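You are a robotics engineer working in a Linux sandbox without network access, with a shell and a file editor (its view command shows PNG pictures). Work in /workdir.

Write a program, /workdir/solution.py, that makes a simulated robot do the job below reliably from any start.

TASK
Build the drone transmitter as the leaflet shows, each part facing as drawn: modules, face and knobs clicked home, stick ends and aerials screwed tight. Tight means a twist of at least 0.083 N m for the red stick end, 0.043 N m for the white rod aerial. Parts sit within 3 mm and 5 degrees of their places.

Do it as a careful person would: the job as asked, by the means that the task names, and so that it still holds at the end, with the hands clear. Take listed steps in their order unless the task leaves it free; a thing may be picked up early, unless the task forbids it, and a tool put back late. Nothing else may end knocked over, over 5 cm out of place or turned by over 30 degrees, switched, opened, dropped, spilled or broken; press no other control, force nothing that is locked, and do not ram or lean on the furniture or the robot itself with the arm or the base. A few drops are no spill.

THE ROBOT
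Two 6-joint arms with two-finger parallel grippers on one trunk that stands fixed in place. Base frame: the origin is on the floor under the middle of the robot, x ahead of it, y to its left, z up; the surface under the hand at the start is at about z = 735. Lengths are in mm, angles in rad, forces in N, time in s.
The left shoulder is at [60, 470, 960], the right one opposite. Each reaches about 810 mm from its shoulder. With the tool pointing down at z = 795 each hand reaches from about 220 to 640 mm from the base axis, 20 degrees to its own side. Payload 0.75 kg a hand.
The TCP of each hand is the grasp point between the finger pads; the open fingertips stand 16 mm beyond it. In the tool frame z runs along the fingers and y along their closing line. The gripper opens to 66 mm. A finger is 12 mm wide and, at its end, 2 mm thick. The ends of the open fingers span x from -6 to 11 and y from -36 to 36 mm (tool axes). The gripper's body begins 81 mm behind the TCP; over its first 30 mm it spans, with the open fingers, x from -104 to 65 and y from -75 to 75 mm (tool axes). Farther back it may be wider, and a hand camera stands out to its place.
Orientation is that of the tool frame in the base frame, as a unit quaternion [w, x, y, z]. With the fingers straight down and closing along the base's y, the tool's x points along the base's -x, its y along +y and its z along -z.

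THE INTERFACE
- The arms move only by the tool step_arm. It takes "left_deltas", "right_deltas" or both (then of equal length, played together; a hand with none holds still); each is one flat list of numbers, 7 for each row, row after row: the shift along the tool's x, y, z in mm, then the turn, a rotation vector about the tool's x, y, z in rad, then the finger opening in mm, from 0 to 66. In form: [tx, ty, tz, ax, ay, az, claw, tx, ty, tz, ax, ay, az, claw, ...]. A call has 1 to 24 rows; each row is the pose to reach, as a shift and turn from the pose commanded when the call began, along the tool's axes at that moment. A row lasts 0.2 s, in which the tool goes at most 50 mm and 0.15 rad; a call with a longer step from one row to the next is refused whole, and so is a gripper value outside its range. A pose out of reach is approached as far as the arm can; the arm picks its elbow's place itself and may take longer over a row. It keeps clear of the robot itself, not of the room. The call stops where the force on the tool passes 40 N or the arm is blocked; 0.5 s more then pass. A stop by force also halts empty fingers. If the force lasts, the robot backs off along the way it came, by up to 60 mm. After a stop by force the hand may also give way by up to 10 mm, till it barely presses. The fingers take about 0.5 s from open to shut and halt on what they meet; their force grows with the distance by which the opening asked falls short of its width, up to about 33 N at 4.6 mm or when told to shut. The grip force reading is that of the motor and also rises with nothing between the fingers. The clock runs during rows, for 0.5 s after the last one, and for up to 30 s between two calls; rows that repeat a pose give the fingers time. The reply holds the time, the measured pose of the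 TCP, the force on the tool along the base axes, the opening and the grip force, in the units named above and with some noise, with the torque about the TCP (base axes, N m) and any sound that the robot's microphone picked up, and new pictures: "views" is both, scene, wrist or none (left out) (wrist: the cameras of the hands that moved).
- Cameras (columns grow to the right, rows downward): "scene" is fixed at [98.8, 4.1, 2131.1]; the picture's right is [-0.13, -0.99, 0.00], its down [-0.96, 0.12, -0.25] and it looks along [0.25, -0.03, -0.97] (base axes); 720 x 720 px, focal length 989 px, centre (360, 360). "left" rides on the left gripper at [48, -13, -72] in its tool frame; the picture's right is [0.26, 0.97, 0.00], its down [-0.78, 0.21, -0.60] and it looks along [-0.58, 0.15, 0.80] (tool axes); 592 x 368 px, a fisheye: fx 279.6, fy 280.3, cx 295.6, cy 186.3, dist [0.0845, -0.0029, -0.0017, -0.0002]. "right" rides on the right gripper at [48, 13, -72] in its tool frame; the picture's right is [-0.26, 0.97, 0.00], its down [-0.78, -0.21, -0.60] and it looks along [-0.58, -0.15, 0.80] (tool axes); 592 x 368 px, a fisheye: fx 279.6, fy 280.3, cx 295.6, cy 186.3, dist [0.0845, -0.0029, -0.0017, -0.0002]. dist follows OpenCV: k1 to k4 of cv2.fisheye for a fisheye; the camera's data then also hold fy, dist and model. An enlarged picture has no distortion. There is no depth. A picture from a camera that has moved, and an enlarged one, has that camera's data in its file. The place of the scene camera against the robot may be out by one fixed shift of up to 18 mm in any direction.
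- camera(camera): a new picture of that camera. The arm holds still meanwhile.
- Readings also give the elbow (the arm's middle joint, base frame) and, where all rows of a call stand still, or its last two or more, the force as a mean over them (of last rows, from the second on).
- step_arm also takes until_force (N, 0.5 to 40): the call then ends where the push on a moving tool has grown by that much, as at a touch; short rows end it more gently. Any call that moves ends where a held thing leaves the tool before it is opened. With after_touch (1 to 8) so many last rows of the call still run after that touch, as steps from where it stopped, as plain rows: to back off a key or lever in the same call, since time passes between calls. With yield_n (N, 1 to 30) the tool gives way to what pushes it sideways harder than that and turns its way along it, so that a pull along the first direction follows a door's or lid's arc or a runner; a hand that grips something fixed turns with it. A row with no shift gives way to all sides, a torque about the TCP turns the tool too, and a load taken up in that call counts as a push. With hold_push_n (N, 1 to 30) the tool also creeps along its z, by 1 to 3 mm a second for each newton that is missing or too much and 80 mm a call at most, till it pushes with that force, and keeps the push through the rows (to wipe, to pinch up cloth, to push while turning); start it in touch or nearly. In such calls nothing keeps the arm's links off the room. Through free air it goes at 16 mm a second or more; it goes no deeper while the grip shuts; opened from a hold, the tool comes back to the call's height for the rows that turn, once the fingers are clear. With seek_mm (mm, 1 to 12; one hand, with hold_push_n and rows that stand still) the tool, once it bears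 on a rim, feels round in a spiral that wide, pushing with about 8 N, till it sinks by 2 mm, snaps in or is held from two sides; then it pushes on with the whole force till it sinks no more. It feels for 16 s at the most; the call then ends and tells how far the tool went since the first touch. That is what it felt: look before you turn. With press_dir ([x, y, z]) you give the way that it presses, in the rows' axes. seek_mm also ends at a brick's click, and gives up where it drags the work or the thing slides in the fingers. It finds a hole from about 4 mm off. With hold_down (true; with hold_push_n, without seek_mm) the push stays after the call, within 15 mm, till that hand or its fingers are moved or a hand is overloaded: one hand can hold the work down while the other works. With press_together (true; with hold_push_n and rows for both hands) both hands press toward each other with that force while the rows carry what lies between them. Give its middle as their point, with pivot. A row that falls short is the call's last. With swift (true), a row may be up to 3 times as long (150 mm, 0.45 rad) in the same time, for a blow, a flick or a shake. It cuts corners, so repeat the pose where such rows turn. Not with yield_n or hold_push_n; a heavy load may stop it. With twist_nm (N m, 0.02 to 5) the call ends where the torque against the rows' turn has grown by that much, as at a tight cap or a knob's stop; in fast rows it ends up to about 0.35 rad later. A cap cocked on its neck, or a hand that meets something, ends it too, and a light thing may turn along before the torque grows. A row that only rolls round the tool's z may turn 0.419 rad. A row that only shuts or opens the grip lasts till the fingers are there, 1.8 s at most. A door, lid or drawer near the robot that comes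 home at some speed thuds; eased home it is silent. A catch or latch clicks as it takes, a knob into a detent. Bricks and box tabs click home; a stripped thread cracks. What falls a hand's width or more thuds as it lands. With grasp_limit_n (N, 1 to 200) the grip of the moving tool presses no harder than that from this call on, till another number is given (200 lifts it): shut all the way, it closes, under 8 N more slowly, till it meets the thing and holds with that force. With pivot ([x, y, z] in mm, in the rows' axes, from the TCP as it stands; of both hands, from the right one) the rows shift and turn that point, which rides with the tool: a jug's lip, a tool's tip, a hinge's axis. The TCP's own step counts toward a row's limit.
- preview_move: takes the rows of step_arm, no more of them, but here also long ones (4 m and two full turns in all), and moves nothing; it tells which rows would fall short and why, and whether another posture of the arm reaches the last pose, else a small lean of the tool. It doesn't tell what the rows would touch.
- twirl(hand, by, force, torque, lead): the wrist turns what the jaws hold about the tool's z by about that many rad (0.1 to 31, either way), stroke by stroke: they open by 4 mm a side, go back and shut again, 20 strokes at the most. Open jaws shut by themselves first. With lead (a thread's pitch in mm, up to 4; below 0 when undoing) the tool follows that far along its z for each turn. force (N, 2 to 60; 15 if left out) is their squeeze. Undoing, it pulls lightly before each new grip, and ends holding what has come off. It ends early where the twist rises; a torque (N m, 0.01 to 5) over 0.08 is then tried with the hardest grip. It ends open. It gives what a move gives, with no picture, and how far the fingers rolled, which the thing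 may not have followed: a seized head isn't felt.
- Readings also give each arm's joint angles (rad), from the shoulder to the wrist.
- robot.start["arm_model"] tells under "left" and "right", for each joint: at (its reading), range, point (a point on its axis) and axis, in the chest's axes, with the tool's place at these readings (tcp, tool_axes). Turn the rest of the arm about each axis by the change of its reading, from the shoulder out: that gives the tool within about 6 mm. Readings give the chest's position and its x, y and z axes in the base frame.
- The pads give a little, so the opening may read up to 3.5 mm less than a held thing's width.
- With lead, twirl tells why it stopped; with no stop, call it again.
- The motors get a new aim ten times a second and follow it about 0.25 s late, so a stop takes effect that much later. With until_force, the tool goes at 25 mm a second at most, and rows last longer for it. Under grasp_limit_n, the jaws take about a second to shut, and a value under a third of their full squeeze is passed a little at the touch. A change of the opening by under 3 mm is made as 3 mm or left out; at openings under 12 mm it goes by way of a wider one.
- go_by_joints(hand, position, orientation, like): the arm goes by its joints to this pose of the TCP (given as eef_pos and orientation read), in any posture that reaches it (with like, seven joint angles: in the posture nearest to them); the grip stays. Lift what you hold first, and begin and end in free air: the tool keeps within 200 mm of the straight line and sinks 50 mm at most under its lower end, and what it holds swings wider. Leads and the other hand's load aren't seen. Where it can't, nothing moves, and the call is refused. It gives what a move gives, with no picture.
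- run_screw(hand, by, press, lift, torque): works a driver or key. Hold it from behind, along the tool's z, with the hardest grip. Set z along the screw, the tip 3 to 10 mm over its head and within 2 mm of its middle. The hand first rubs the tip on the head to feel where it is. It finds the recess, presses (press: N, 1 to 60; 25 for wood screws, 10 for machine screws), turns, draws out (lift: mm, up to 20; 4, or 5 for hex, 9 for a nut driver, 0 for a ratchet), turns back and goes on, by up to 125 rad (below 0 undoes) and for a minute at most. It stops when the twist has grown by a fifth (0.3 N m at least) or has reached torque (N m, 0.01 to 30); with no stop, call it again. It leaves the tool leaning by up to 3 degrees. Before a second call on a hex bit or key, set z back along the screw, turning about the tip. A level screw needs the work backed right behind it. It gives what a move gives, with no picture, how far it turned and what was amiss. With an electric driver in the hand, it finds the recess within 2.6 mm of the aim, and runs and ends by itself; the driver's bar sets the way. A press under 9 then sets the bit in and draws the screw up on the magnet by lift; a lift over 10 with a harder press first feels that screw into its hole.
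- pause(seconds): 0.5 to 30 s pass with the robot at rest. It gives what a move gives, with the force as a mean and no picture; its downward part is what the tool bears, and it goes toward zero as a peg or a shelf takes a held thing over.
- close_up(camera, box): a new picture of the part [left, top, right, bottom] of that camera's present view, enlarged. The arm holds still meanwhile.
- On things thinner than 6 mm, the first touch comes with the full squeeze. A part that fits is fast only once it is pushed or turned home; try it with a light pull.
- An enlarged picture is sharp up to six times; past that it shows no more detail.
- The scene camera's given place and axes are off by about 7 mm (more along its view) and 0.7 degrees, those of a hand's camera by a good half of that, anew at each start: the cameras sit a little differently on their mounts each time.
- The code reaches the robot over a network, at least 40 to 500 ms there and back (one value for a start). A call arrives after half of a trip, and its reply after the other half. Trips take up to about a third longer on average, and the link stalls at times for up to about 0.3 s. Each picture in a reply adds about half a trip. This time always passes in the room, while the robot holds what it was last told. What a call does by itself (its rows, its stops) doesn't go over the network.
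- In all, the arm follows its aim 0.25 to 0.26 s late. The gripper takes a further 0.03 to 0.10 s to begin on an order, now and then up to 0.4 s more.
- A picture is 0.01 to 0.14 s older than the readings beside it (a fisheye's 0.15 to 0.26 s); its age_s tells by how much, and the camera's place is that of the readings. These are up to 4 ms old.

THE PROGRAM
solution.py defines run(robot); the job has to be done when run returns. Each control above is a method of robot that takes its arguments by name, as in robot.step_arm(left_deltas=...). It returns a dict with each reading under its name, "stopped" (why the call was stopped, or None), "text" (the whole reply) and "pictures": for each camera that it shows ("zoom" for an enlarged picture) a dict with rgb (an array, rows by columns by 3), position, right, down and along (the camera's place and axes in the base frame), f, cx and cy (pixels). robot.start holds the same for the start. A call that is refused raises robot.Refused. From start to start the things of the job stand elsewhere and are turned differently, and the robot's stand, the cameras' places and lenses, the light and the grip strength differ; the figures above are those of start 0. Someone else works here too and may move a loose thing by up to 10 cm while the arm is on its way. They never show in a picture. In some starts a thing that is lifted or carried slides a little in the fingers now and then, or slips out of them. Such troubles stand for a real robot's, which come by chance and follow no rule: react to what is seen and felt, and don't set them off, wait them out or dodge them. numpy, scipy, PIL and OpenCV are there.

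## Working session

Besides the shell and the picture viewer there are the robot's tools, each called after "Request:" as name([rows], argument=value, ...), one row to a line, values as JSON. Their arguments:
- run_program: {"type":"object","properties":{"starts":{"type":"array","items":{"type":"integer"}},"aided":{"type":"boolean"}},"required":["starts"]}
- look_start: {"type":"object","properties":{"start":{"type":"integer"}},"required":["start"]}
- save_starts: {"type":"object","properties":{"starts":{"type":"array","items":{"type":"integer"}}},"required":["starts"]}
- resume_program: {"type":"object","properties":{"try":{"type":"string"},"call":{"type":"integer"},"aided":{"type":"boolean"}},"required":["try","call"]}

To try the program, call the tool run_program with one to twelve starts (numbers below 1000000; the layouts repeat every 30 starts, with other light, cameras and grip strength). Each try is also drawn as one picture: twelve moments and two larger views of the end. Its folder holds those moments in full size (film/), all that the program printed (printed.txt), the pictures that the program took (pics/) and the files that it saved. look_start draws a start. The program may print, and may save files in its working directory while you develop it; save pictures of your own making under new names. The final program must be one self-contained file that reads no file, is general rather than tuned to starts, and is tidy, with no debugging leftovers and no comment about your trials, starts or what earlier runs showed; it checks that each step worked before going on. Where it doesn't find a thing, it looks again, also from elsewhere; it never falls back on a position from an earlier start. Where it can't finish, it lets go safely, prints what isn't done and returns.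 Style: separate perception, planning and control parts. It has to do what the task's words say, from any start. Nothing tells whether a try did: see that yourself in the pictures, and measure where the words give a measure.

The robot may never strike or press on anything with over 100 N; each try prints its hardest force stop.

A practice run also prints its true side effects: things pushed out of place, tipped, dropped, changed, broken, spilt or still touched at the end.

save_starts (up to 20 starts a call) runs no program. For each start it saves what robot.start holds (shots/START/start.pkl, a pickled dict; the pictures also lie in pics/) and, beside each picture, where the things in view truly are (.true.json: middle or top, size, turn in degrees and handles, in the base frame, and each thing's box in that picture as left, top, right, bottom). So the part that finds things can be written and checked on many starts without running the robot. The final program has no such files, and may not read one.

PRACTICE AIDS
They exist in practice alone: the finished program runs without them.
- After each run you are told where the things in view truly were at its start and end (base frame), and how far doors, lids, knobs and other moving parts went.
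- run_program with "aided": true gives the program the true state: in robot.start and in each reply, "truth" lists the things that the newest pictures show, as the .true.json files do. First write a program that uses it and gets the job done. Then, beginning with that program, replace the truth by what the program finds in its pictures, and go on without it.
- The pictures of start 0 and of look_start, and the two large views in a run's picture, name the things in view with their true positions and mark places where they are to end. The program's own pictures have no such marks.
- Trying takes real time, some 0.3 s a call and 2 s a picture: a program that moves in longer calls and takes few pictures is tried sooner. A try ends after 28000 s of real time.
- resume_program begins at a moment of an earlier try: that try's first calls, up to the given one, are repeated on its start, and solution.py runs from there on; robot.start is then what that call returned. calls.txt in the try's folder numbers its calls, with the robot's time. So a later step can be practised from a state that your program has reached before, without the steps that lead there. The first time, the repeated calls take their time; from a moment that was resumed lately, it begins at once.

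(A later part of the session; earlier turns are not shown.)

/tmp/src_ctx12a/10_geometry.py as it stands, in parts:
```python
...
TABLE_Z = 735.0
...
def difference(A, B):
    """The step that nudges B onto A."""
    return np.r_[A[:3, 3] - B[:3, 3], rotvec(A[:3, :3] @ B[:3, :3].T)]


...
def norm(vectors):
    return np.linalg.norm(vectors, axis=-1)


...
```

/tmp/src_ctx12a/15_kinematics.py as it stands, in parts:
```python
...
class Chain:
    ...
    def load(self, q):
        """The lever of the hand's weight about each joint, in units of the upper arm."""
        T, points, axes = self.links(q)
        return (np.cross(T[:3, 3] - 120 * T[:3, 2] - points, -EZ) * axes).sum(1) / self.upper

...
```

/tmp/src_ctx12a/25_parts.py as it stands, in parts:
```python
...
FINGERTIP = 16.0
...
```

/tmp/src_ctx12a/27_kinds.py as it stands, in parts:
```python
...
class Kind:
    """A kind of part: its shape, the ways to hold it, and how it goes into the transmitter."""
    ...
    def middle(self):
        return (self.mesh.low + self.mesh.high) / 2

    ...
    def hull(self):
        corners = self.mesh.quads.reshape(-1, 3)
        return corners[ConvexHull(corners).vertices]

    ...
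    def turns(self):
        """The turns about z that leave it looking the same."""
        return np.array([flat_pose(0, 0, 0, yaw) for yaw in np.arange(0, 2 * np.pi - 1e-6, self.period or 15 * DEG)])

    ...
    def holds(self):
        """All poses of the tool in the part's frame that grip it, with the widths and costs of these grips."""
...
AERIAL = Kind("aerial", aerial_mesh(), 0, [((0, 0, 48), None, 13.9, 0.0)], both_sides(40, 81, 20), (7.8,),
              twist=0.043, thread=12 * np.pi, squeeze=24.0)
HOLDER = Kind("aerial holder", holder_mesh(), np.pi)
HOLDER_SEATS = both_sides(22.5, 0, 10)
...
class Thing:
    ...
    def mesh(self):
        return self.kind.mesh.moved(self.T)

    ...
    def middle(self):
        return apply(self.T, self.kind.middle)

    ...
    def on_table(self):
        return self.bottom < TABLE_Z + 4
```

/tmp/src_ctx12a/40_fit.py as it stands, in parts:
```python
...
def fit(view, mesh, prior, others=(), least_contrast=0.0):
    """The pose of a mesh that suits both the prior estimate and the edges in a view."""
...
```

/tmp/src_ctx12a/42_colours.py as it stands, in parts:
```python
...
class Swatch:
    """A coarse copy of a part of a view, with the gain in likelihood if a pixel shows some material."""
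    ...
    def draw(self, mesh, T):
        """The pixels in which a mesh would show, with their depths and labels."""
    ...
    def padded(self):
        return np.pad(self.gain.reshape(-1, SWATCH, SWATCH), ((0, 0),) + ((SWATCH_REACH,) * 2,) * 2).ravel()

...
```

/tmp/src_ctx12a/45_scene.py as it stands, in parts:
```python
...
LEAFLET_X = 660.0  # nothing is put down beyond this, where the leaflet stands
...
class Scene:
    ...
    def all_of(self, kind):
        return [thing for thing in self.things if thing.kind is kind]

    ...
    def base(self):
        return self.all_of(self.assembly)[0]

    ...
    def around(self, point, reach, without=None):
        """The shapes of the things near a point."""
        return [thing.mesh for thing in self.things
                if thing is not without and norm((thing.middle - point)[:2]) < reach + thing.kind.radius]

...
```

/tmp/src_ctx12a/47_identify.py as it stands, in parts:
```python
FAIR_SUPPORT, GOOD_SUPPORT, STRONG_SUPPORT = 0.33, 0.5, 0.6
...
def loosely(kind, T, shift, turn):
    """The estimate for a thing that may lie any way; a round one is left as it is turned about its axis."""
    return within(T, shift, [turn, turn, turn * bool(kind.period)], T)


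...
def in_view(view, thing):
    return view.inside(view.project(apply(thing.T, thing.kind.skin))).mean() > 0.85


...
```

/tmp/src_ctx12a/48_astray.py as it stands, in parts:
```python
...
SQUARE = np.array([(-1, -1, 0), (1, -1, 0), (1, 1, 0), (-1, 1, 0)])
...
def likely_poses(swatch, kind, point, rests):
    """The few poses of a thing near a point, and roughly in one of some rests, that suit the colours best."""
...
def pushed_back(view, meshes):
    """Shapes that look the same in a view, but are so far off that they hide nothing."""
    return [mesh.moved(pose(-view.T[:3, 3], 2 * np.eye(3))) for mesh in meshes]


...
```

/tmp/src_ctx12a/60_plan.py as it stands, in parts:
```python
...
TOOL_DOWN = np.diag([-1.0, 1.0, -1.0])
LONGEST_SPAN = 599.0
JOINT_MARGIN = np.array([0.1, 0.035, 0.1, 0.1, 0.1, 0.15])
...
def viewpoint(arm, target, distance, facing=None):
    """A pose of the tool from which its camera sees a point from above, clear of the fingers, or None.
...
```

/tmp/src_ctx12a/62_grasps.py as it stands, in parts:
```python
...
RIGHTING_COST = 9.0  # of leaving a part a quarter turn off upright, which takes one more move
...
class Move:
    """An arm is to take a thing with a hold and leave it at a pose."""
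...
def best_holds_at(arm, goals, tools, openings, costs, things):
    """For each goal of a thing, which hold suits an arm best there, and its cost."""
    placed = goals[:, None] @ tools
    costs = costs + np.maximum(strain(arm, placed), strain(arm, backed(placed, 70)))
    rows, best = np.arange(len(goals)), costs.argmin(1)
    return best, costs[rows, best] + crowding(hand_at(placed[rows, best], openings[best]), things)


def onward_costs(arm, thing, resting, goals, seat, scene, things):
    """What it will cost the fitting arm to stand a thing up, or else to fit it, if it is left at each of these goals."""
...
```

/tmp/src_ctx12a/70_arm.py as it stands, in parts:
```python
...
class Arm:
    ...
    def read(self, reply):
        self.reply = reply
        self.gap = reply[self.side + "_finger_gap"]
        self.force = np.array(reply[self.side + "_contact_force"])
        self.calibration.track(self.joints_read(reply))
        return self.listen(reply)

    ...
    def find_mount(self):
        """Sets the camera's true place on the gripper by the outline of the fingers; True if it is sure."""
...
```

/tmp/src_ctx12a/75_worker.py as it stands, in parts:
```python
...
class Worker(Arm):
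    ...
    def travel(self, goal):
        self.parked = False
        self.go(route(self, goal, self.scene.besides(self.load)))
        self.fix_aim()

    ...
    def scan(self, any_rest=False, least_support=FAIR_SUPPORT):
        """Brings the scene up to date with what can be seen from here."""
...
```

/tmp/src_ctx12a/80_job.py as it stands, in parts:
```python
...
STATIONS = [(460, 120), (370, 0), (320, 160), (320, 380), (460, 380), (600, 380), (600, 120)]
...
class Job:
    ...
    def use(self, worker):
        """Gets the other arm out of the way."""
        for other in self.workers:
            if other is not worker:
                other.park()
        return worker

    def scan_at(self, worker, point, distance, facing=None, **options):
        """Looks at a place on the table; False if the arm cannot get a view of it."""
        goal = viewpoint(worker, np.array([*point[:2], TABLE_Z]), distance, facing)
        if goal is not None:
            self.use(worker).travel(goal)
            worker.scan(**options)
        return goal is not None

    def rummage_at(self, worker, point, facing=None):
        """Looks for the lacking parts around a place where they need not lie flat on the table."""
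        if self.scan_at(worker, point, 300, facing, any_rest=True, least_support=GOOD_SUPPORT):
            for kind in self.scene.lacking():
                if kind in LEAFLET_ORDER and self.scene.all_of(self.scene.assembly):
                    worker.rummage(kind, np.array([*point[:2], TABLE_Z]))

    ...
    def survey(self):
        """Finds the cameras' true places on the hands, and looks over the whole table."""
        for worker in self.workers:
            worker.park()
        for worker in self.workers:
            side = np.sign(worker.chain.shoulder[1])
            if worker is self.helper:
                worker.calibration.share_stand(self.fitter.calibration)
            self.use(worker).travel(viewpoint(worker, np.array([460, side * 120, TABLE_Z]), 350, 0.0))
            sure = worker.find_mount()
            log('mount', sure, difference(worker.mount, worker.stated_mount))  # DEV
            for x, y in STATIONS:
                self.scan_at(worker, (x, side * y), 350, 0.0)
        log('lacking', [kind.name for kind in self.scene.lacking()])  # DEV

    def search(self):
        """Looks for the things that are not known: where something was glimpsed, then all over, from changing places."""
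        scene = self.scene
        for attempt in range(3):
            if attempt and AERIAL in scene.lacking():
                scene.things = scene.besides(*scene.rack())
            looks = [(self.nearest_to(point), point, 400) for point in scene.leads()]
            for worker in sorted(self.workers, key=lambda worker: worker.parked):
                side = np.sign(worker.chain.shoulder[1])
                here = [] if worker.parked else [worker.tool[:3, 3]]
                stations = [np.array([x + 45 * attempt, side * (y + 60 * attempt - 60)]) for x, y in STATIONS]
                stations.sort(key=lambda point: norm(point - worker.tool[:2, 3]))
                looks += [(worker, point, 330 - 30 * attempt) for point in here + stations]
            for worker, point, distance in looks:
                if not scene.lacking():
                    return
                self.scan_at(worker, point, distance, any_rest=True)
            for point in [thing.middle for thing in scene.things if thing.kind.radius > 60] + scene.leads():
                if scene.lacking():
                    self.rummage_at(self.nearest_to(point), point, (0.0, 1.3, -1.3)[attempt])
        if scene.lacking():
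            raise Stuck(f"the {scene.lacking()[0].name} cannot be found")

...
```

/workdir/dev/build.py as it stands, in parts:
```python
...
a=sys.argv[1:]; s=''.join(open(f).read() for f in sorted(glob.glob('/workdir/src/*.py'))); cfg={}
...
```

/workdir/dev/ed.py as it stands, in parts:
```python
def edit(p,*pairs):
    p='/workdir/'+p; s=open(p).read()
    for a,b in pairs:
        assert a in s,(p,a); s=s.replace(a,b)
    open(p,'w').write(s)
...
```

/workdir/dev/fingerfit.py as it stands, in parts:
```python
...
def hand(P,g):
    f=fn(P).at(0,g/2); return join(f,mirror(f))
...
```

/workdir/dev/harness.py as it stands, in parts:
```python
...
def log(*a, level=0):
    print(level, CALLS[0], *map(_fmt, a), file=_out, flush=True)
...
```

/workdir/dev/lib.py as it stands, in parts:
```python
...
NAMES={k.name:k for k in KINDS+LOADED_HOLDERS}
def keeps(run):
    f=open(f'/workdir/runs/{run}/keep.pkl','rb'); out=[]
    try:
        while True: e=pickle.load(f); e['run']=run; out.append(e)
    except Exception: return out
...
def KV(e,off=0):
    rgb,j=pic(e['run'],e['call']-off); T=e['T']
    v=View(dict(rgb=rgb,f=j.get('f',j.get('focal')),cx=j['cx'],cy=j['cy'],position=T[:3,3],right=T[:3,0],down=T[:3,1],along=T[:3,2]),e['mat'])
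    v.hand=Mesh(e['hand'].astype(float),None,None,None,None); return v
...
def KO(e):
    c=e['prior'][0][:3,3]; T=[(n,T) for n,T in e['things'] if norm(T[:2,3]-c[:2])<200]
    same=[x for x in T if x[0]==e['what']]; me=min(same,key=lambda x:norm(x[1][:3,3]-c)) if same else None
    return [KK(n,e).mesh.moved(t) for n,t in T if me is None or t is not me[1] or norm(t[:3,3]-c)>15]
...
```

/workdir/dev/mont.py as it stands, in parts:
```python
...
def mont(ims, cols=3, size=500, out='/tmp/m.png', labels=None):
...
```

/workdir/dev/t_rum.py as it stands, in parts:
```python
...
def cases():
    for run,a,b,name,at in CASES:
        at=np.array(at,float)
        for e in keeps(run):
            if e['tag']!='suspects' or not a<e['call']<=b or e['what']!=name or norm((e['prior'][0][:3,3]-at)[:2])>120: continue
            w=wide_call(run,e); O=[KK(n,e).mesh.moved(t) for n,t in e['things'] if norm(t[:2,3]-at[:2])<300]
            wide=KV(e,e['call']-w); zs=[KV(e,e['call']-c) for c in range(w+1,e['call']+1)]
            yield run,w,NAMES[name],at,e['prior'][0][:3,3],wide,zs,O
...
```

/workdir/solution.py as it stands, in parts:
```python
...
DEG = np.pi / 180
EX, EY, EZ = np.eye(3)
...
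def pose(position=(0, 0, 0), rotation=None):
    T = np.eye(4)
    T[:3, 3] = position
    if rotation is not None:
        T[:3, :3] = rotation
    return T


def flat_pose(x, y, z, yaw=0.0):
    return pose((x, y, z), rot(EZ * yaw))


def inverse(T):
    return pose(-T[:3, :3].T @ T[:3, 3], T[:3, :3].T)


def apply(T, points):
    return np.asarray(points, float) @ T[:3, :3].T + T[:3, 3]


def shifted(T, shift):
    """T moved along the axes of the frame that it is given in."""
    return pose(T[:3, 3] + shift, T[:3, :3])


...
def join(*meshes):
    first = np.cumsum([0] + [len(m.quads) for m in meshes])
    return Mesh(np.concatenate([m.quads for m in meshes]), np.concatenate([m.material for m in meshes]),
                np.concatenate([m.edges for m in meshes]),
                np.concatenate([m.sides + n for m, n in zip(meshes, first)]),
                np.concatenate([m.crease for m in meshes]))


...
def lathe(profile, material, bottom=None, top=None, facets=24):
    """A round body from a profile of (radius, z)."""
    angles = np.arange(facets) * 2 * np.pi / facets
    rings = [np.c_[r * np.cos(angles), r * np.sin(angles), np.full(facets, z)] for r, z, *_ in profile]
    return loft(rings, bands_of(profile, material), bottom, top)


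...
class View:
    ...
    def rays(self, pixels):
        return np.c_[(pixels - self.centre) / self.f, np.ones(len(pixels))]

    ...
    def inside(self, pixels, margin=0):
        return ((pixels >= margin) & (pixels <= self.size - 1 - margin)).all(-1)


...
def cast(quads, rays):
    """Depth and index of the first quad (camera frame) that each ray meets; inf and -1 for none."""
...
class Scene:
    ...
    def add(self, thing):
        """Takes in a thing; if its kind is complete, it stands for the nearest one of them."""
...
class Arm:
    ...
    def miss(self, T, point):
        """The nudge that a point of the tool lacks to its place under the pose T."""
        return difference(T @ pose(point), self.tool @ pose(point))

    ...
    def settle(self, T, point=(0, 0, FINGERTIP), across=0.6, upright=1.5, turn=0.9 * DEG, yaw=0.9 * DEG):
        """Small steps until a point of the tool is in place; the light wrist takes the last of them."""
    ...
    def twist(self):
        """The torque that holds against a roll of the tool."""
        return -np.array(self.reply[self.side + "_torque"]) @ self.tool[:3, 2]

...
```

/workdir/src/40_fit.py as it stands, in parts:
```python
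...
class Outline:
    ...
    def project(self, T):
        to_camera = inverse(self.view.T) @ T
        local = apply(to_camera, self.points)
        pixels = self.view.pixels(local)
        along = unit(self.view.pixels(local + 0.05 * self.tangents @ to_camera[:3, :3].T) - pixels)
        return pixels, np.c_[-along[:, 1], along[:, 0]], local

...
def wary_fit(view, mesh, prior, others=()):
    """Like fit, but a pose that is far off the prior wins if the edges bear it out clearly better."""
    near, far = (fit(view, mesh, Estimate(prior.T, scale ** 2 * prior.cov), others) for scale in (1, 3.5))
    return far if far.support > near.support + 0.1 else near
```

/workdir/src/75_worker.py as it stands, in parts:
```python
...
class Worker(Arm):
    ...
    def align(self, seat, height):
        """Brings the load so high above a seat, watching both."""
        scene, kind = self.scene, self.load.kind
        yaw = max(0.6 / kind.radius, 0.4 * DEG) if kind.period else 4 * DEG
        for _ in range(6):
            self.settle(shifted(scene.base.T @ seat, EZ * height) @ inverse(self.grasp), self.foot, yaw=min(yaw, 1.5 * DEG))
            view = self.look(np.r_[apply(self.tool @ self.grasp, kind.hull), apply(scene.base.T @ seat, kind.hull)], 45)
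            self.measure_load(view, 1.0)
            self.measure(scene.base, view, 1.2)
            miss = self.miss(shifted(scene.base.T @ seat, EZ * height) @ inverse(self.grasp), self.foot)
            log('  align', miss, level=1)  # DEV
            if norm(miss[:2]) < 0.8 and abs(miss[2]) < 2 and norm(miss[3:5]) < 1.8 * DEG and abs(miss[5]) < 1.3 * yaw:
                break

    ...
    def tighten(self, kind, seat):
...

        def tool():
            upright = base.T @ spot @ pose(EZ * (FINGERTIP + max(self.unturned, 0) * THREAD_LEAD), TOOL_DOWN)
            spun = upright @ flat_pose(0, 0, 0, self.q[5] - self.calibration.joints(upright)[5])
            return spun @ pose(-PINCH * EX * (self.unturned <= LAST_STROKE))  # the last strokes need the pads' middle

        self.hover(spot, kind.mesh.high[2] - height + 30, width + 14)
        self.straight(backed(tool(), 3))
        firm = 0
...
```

```bash
cd /workdir && cat > /tmp/t1.py <<'E'
exec(open('/workdir/dev/t_rum.py').read().split("if __name__")[0])
ims=[];lab=[]
for run,w,kind,at,point,wide,zs,O in cases():
    if run!='044_start7' and not(run=='044_start13' and w<700): continue
    for z in zs:
        if norm(z.project(at)-z.size/2)>200: continue
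        sw=Swatch(z,at+SQUARE*(kind.size+12),pushed_back(z,O))
        groups=[[rest for rest,_ in kind.rests if round(rest[2,2])==up] for up in (1,0,-1)]
        G=[T for rests in groups for T in likely_poses(sw,kind,at,rests)]
        R=[]
        for T in G:
            prior=loosely(kind,T,1+kind.size/25,0.08); r=fit(z,kind.mesh,prior,pushed_back(z,O)); R.append((r.support,T,r.T))
        R.sort(key=lambda r:-r[0])
        for s,T,F in R[:2]:
            ims+=[draw(z,kind.mesh,T,300,.45),draw(z,kind.mesh,F,300,.45)]; lab+=['guess %d'%w,'%.2f'%s]
A,B=load('/tmp/refit0.pkl'),load('/tmp/refit1.pkl')
ims=ims[:16];lab=lab[:16]
for k in sorted([k for k in A if k[2]=='load'],key=lambda k:-norm(difference(A[k][0],B[k][0])[:3]))[:4]:
    e=[e for e in keeps(k[0]) if e['call']==k[1] and e['tag']=='load'][0]
    for X in (A,B): ims.append(draw(KV(e),NAMES[k[3]].mesh,X[k][0],300,.3)); lab.append('%s %d %.2f'%(k[0][9:],k[1],X[k][1]))
mont(ims,4,300,labels=lab)
E
python3 /tmp/t1.py 2>&1 | tail
```

```text
(no output)
```

View /tmp/m.png

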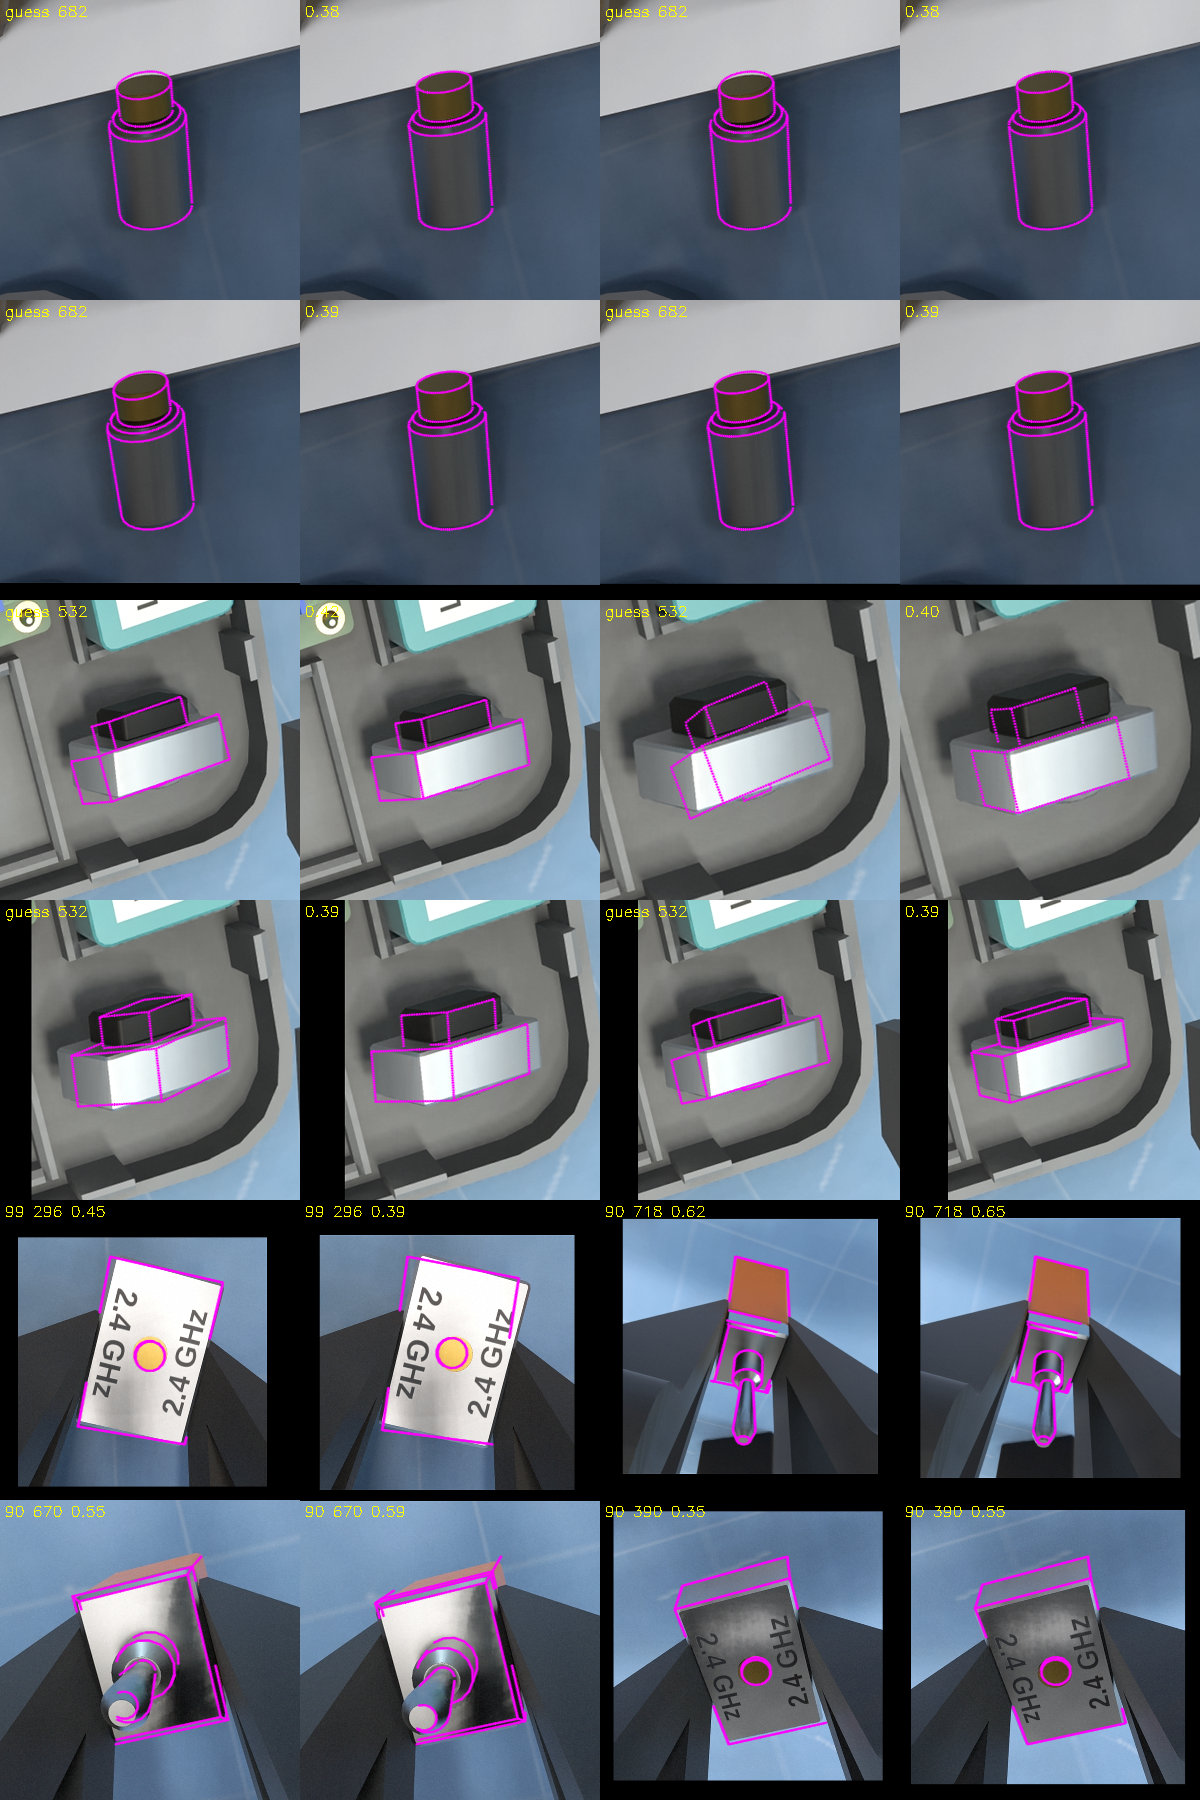

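```bash
cd /workdir && cat > /tmp/t1.py <<'E'
exec(open('/workdir/dev/lib.py').read())
ims=[];lab=[]
A,B=load('/tmp/refit0.pkl'),load('/tmp/refit1.pkl')
for k in sorted([k for k in A if k[3]=='radio module'],key=lambda k:-norm(difference(A[k][0],B[k][0])[:3]))[1:13]:
    e=[e for e in keeps(k[0]) if e['call']==k[1] and e['tag']==k[2]][0]
    for X in (A,B): ims.append(draw(KV(e),NAMES[k[3]].mesh,X[k][0],250,.2,KO(e))); lab.append('%s %d %.2f'%(k[0][9:],k[1],X[k][1]))
mont(ims,6,250,labels=lab)
E
python3 /tmp/t1.py 2>&1 | tail
```

```text
(no output)
```

View /tmp/m.png

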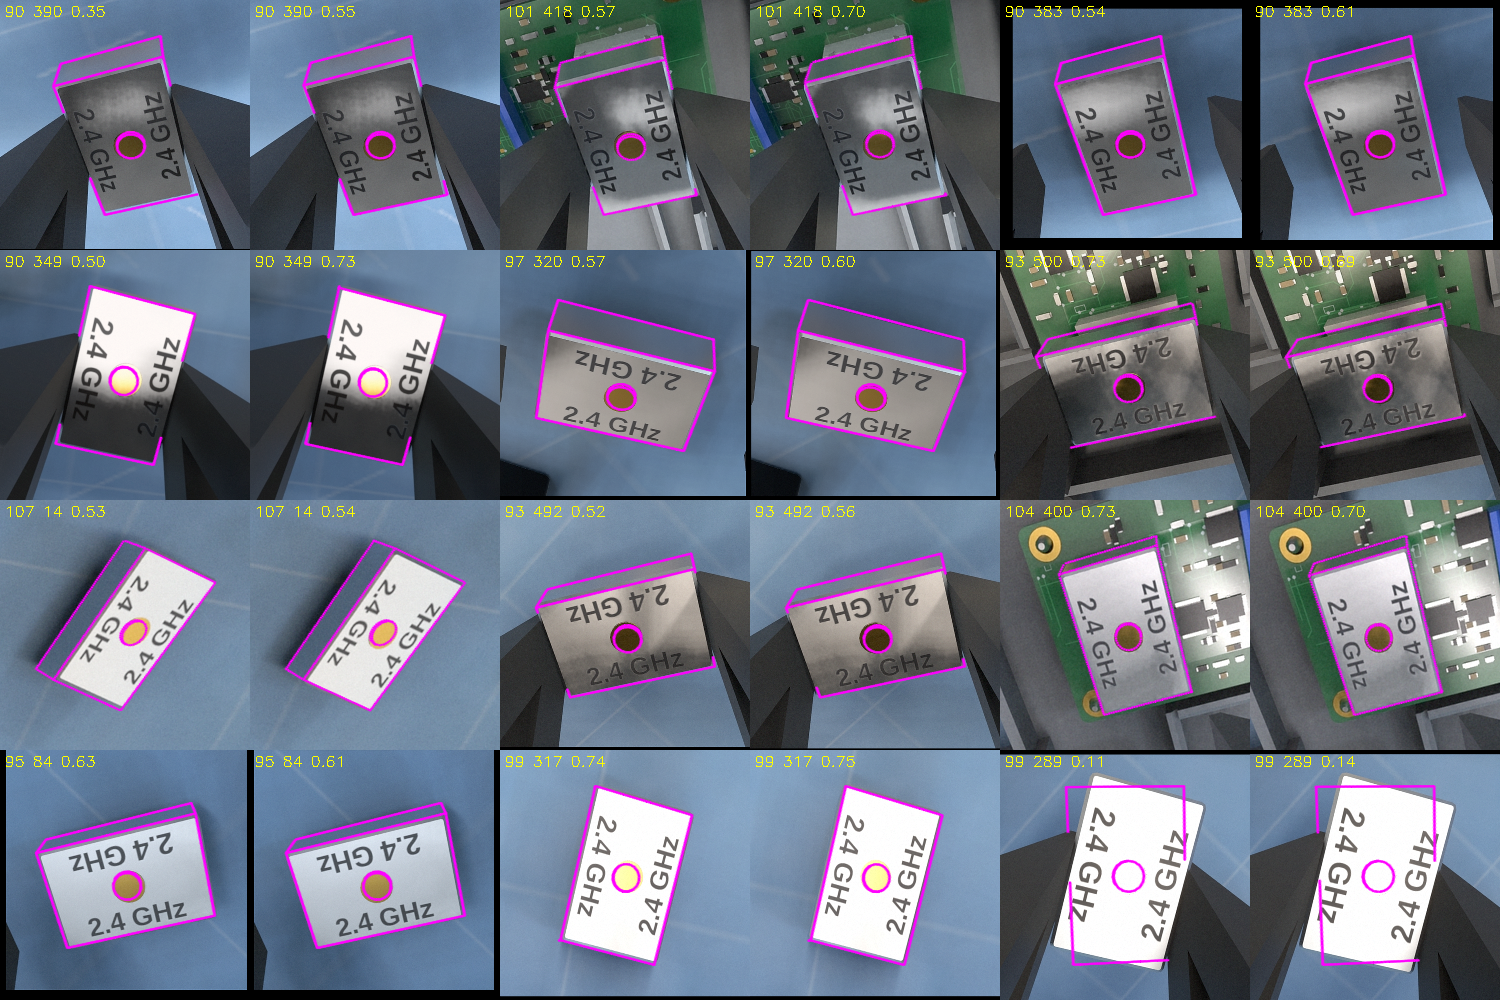

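```bash
cd /workdir; grep -h " mount " runs/04[0-4]*/log.txt runs/03[68]*/log.txt | awk '{print $4}' | sort | uniq -c; grep -h " mount False" runs/04[0-4]*/log.txt runs/03[68]*/log.txt | head; python3 dev/build.py --final && cp solution.py /tmp/final_try.py && python3 - <<'E'
import ast,re,collections
s=open('/tmp/final_try.py').read(); t=ast.parse(s)
words=collections.Counter(re.findall(r'[A-Za-z_]\w*',s))
defs=set()
for n in ast.walk(t):
    if isinstance(n,(ast.FunctionDef,ast.ClassDef)): defs.add(n.name)
    if isinstance(n,ast.Name) and isinstance(n.ctx,ast.Store): defs.add(n.id)
    if isinstance(n,ast.Attribute) and isinstance(n.ctx,ast.Store): defs.add(n.attr)
    if isinstance(n,ast.arg): defs.add(n.arg)
print([d for d in defs if words[d]<2])
# attributes stored but never loaded
st={n.attr for n in ast.walk(t) if isinstance(n,ast.Attribute) and isinstance(n.ctx,ast.Store)}; ld={n.attr for n in ast.walk(t) if isinstance(n,ast.Attribute) and isinstance(n.ctx,ast.Load)}
print(st-ld)
# unused locals/args
for f in ast.walk(t):
    if isinstance(f,ast.FunctionDef):
        L={n.id for n in ast.walk(f) if isinstance(n,ast.Name) and isinstance(n.ctx,ast.Load)}
        S={n.id for n in ast.walk(f) if isinstance(n,ast.Name) and isinstance(n.ctx,ast.Store)}|{a.arg for a in f.args.args}
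        if S-L-{'_','self'}: print(f.name,S-L-{'_'})
print(max(map(len,s.splitlines())), sum(len(l)>120 for l in s.splitlines()), len(s.splitlines()))
E
python3 -m pyflakes /tmp/final_try.py 2>&1 | head; cat dev/build.py
```

```text
    108 True
2740 lines {}
['__getitem__']
{'force'}
survey {'sure'}
131 25 2740
python3.13: No module named pyflakes
import sys,glob,json,re
# usage: build.py [--final] [--resume RUN CALL] [--stop N] [experiment.py]
a=sys.argv[1:]; s=''.join(open(f).read() for f in sorted(glob.glob('/workdir/src/*.py'))); cfg={}
if '--final' in a: s=''.join(l for l in s.splitlines(True) if not l.rstrip().endswith('# DEV'))
else:
    if '--resume' in a: i=a.index('--resume'); cfg['resume']=[a[i+1],int(a[i+2])]
    if '--stop' in a: cfg['stop']=int(a[a.index('--stop')+1])
    s+='\n\n'+open('/workdir/dev/harness.py').read().replace("json.load(open('/workdir/dev/config.json'))",repr(cfg))
    for x in a:
        if x.endswith('.py'): s+='\n\n'+open(x).read()
open('/workdir/solution.py','w').write(s); compile(s,'s','exec'); print(len(s.splitlines()),'lines',cfg)
```

```bash
cd /workdir && python3 - <<'E'
exec(open('/workdir/dev/ed.py').read())
edit('src/70_arm.py',('''"_contact_force"])\n''','''"_contact_force"])  # DEV\n'''))
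edit('src/80_job.py',
('''    def scan_at(self, worker, point, distance, facing=None, **options):
        """Looks at a place on the table; False if the arm cannot get a view of it."""
        goal = viewpoint(worker, np.array([*point[:2], TABLE_Z]), distance, facing)
        if goal is not None:
            self.use(worker).travel(goal)
            worker.scan(**options)
        return goal is not None
''','''    def bring_camera(self, worker, point, distance, facing=None):
        """Brings a hand's camera over a place on the table; False if the arm cannot get a view of it."""
        goal = viewpoint(worker, np.array([*point[:2], TABLE_Z]), distance, facing)
        if goal is not None:
            self.use(worker).travel(goal)
        return goal is not None
'''),
('''        if self.scan_at(worker, point, 300, facing, any_rest=True, least_support=GOOD_SUPPORT):
''','''        if self.bring_camera(worker, point, 300, facing):
            worker.scan(any_rest=True, least_support=GOOD_SUPPORT)
'''),
('''            self.use(worker).travel(viewpoint(worker, np.array([460, side * 120, TABLE_Z]), 350, 0.0))
            sure = worker.find_mount()
            log('mount', sure, difference(worker.mount, worker.stated_mount))  # DEV
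            for x, y in STATIONS:
                self.scan_at(worker, (x, side * y), 350, 0.0)
''','''            for x, y in STATIONS:
                if self.bring_camera(worker, (x, side * y), 350, 0.0) and worker.find_mount():
                    break
            log('mount', (x, y) == STATIONS[0], difference(worker.mount, worker.stated_mount))  # DEV
            for x, y in STATIONS:
                if self.bring_camera(worker, (x, side * y), 350, 0.0):
                    worker.scan()
'''),
('''                self.scan_at(worker, point, distance, any_rest=True)
''','''                if self.bring_camera(worker, point, distance):
                    worker.scan(any_rest=True)
'''))
E
grep -n scan_at src/* dev/*.py; for f in src/*.py; do awk -v f=$f 'length($0)>120 && $0 !~ /# DEV$/ {print f":"NR": "$0}' $f; done
```

```text
src/15_kinematics.py:119:         self.cov[self.STAND, self.STAND] = other.cov[self.STAND, self.STAND] + np.diag(self.SPREAD[self.STAND] / 10) ** 2
src/25_parts.py:74:     return join(prism(9, 7, body, "orange", bottom="orange", top="steel"), lathe(lever, "steel", top="steel", facets=16))
src/27_kinds.py:113: LOADED_HOLDERS = [HOLDER] + [Kind(f"holder with {count} aerials", join(HOLDER.mesh, *map(AERIAL.mesh.moved, HOLDER_SEATS[:count])),
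src/40_fit.py:105:             table = np.maximum(table, padded[:, width + k:2 * width + k] * np.exp(-0.5 * (k * self.stride / spread) ** 2))
src/42_colours.py:14:     lights = np.array([[upright * 0.7, upright, upright * 1.3, (upright + 1) / 2], [[0.7] * 3, [1] * 3, [1] * 3, [1] * 3]])
src/45_scene.py:102:             if blob.middle[0] < LEAFLET_X and not self.around(blob.middle, 5) and all(norm(blob.middle - p) > 60 for p in points):
src/45_scene.py:120:         known = [other.T for other in self.all_of(kind)] + [self.base.T @ seat for seat in kind.seats[:self.fitted.count(kind)]]
src/47_identify.py:84:         return wary_fit(view, kind.mesh, loosely(kind, T, shift, shift / 50) if astray else on_table(T, shift, yaw), others)
src/47_identify.py:111:     seen = view.inside(pixels, 2) & (view.local(points)[:, 2] > 20) & np.isinf(cast(view.hand.quads, view.rays(pixels))[0])
src/48_astray.py:61:         if min(rough.support + 0.1, found.support) > GOOD_SUPPORT and thing.bottom > TABLE_Z - 6 and in_view(view, thing):
src/60_plan.py:48:         meshes = [thing.mesh for thing in things if (np.abs(2 * thing.middle[:2] - low - high) < high - low + 230).all()]
src/60_plan.py:61:         """For each row of points, the sum of the costs of the steps (margin beside, margin above, cost) that it breaks."""
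src/60_plan.py:93:     allowed = ((q > chain.low + JOINT_MARGIN) & (q < chain.high - JOINT_MARGIN)).all(-1) & (span < LONGEST_SPAN) & (span > 200)
src/62_grasps.py:97:     return Move(costs.min(), arm, thing, holds[hold], seat @ thing.kind.turns[turn]) if np.isfinite(costs.min()) else None
src/62_grasps.py:134:     """What it will cost the fitting arm to stand a thing up, or else to fit it, if it is left at each of these goals."""
src/62_grasps.py:149:     return least + np.minimum(best_holds_at(arm, goals, tools[usable], widths[usable] + 15, costs, things)[1], RIGHTING_COST - 1)
src/62_grasps.py:167:             goals = np.array([flat_pose(*spot, 0, k * np.pi / 6) @ resting for spot in spots[chosen] for k in range(12)])
src/62_grasps.py:170:             costs += np.repeat(spot_costs[chosen], 12) + onward_costs(fitter, thing, resting, goals, seat, scene, others)
src/62_grasps.py:183:     """A ferrying of a thing or, if it cannot be taken, of a loose neighbour that is in the way; None if there is neither."""
src/62_grasps.py:242:     points = apply(thing.T, kind.hull[::1 + len(kind.hull) // 24])[:, :2] if kind.radius > 35 else thing.middle[None, :2]
src/75_worker.py:253:             self.settle(shifted(scene.base.T @ seat, EZ * height) @ inverse(self.grasp), self.foot, yaw=min(yaw, 1.5 * DEG))
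src/75_worker.py:336:         """Brings the upright hand over a spot (a pose in the base's frame); returns the tool's pose with its tips there."""
src/75_worker.py:338:         upright = np.array([flat_pose(0, 0, FINGERTIP, yaw) @ pose(rotation=TOOL_DOWN) for yaw in np.arange(24) * 15 * DEG])
src/75_worker.py:380:         """Screws a part down that is on its thread, with a new grip for each stroke; True once it withstands its twist."""
src/80_job.py:70:         """Looks for the things that are not known: where something was glimpsed, then all over, from changing places."""
```

```bash
cd /workdir && python3 - <<'E'
exec(open('/workdir/dev/ed.py').read())
edit('src/15_kinematics.py',('''        self.cov[self.STAND, self.STAND] = other.cov[self.STAND, self.STAND] + np.diag(self.SPREAD[self.STAND] / 10) ** 2
''','''        doubt = np.diag(self.SPREAD[self.STAND] / 10) ** 2
        self.cov[self.STAND, self.STAND] = other.cov[self.STAND, self.STAND] + doubt
'''))
edit('src/25_parts.py',('''top="steel"), lathe(lever,''','''top="steel"),
                lathe(lever,'''))
edit('src/27_kinds.py',('''LOADED_HOLDERS = [HOLDER] + [Kind(f"holder with {count} aerials", join(HOLDER.mesh, *map(AERIAL.mesh.moved, HOLDER_SEATS[:count])),
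                                  2 * np.pi / count, favour=1.15 ** count) for count in (1, 2)]
''','''LOADED_HOLDERS = [HOLDER] + [
    Kind(f"holder with {count} aerials", join(HOLDER.mesh, *map(AERIAL.mesh.moved, HOLDER_SEATS[:count])),
         2 * np.pi / count, favour=1.15 ** count) for count in (1, 2)]
'''))
edit('src/40_fit.py',('''            table = np.maximum(table, padded[:, width + k:2 * width + k] * np.exp(-0.5 * (k * self.stride / spread) ** 2))
''','''            nearness = np.exp(-0.5 * (k * self.stride / spread) ** 2)
            table = np.maximum(table, padded[:, width + k:2 * width + k] * nearness)
'''))
edit('src/42_colours.py',('''(upright + 1) / 2], [[0.7] * 3,''','''(upright + 1) / 2],
                       [[0.7] * 3,'''))
edit('src/45_scene.py',('''            if blob.middle[0] < LEAFLET_X and not self.around(blob.middle, 5) and all(norm(blob.middle - p) > 60 for p in points):
''','''            new = not self.around(blob.middle, 5) and all(norm(blob.middle - point) > 60 for point in points)
            if new and blob.middle[0] < LEAFLET_X:
'''),
('''        known = [other.T for other in self.all_of(kind)] + [self.base.T @ seat for seat in kind.seats[:self.fitted.count(kind)]]
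''','''        known = [self.base.T @ seat for seat in kind.seats[:self.fitted.count(kind)]]
        known += [other.T for other in self.all_of(kind)]
'''))
edit('src/47_identify.py',('''        return wary_fit(view, kind.mesh, loosely(kind, T, shift, shift / 50) if astray else on_table(T, shift, yaw), others)
''','''        prior = loosely(kind, T, shift, shift / 50) if astray else on_table(T, shift, yaw)
        return wary_fit(view, kind.mesh, prior, others)
'''),
('''    seen = view.inside(pixels, 2) & (view.local(points)[:, 2] > 20) & np.isinf(cast(view.hand.quads, view.rays(pixels))[0])
''','''    seen = view.inside(pixels, 2) & (view.local(points)[:, 2] > 20)
    seen &= np.isinf(cast(view.hand.quads, view.rays(pixels))[0])
'''))
edit('src/48_astray.py',('''        if min(rough.support + 0.1, found.support) > GOOD_SUPPORT and thing.bottom > TABLE_Z - 6 and in_view(view, thing):
''','''        borne_out = min(rough.support + 0.1, found.support) > GOOD_SUPPORT
        if borne_out and thing.bottom > TABLE_Z - 6 and in_view(view, thing):
'''))
edit('src/60_plan.py',('''        meshes = [thing.mesh for thing in things if (np.abs''','''        meshes = [thing.mesh for thing in things
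                  if (np.abs'''),
('''"""For each row of points, the sum of the costs of the steps (margin beside, margin above, cost) that it breaks."""''',
 '''"""For each row of points, the summed costs of the steps (margin beside, margin above, cost) it breaks."""'''),
('''(q < chain.high - JOINT_MARGIN)).all(-1) & (span < LONGEST_SPAN) & (span > 200)
    allowed &= (np.abs''','''(q < chain.high - JOINT_MARGIN)).all(-1)
    allowed &= (span < LONGEST_SPAN) & (span > 200) & (np.abs'''))
edit('src/62_grasps.py',('''    return Move(costs.min(), arm, thing, holds[hold], seat @ thing.kind.turns[turn]) if np.isfinite(costs.min()) else None
''','''    move = Move(costs.min(), arm, thing, holds[hold], seat @ thing.kind.turns[turn])
    return move if np.isfinite(move.cost) else None
'''),
('''"""What it will cost the fitting arm to stand a thing up, or else to fit it, if it is left at each of these goals."""''',
 '''"""What it will cost the fitting arm to stand a thing up, or else to fit it, from each of these goals."""'''),
('''    return least + np.minimum(best_holds_at(arm, goals, tools[usable], widths[usable] + 15, costs, things)[1], RIGHTING_COST - 1)
''','''    _, costs = best_holds_at(arm, goals, tools[usable], widths[usable] + 15, costs, things)
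    return least + np.minimum(costs, RIGHTING_COST - 1)
'''),
('''@ resting for spot in spots[chosen] for k in range(12)])''','''@ resting
                              for spot in spots[chosen] for k in range(12)])'''),
('''            costs += np.repeat(spot_costs[chosen], 12) + onward_costs(fitter, thing, resting, goals, seat, scene, others)
''','''            costs += np.repeat(spot_costs[chosen], 12)
            costs += onward_costs(fitter, thing, resting, goals, seat, scene, others)
'''),
('''"""A ferrying of a thing or, if it cannot be taken, of a loose neighbour that is in the way; None if there is neither."""''',
 '''"""A ferrying of a thing or, if it cannot be taken, of a loose neighbour that is in the way; else None."""'''),
('''    points = apply(thing.T, kind.hull[::1 + len(kind.hull) // 24])[:, :2] if kind.radius > 35 else thing.middle[None, :2]
    local = (points - sites''','''    points = apply(thing.T, kind.hull[::1 + len(kind.hull) // 24]) if kind.radius > 35 else thing.middle[None]
    local = (points[:, :2] - sites'''))
edit('src/75_worker.py',('''        for _ in range(6):
            self.settle(shifted(scene.base.T @ seat, EZ * height) @ inverse(self.grasp), self.foot, yaw=min(yaw, 1.5 * DEG))
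''','''
        def tool():
            return shifted(scene.base.T @ seat, EZ * height) @ inverse(self.grasp)

        for _ in range(6):
            self.settle(tool(), self.foot, yaw=min(yaw, 1.5 * DEG))
'''),
('''miss = self.miss(shifted(scene.base.T @ seat, EZ * height) @ inverse(self.grasp), self.foot)''','miss = self.miss(tool(), self.foot)'),
('''"""Brings the upright hand over a spot (a pose in the base's frame); returns the tool's pose with its tips there."""''',
 '''"""Brings the upright hand over a spot in the base's frame; returns the tool's pose with its tips there."""'''),
('''np.array([flat_pose(0, 0, FINGERTIP, yaw) @ pose(rotation=TOOL_DOWN) for yaw in np.arange(24) * 15 * DEG])''',
 '''np.array([flat_pose(0, 0, FINGERTIP, k * 15 * DEG) @ pose(rotation=TOOL_DOWN) for k in range(24)])'''),
('''"""Screws a part down that is on its thread, with a new grip for each stroke; True once it withstands its twist."""''',
 '''"""Screws a part down its thread, with a new grip for each stroke; True once it withstands its twist."""'''))
edit('src/80_job.py',('''"""Looks for the things that are not known: where something was glimpsed, then all over, from changing places."""''',
 '''"""Looks for the unknown things: where something was glimpsed, then all over, from changing places."""'''))
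E
for f in src/*.py; do awk -v f=$f 'length($0)>120 && $0 !~ /# DEV$/ {print f":"NR": "$0}' $f; done; python3 dev/build.py --final; grep -n -B3 -A1 '^# =====' solution.py | grep -c '^[0-9]*-$'; python3 - <<'E'
import re
s=open('/workdir/solution.py').read()
print([(s[:m.start()].count('\n'),len(m.group())) for m in re.finditer(r'\n{4,}',s)], [(s[:m.start()].count('\n')) for m in re.finditer(r'[^\n=]\n\n?(# ====|def |class |@data)',s)])
E
```

```text
2761 lines {}
38
[(98, 4), (400, 4), (778, 4), (1038, 4)] [19, 103, 265, 268, 533, 649, 683, 686, 859, 862, 978, 1043, 1118, 1147, 1411, 1483, 1621, 1629, 1641, 1961, 2193, 2580]
```

```bash
cd /workdir && sed -i "s|s=''.join(open(f).read() for f in sorted(glob.glob('/workdir/src/\*.py')))|s='\\\\n\\\\n\\\\n'.join(open(f).read().strip('\\\\n') for f in sorted(glob.glob('/workdir/src/*.py')))+'\\\\n'|" dev/build.py && sed -n 3p dev/build.py && python3 dev/build.py --final && python3 - <<'E'
import re
s=open('/workdir/solution.py').read()
print([(s[:m.start()].count('\n'),len(m.group())) for m in re.finditer(r'\n{4,}',s)], [s[m.start()-20:m.end()+10] for m in re.finditer(r'[^\n=]\n\n?(def |class |@data)',s) if '@dataclass' not in s[m.start()-22:m.end()]])
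E
timeout 200 python3 dev/fuzz.py 6 9 2>&1 | cut -c1-200 | tail -4; python3 dev/build.py
```

```text
a=sys.argv[1:]; s='\n\n\n'.join(open(f).read().strip('\n') for f in sorted(glob.glob('/workdir/src/*.py')))+'\n'; cfg={}
2760 lines {}
[] []
6 ok moves 14 maxd 522 Br3 battery/l12 11s
7 ok moves 13 maxd 512 Br7 Br2 10s
8 ok moves 15 maxd 526 Br4 9s
2879 lines {}
```

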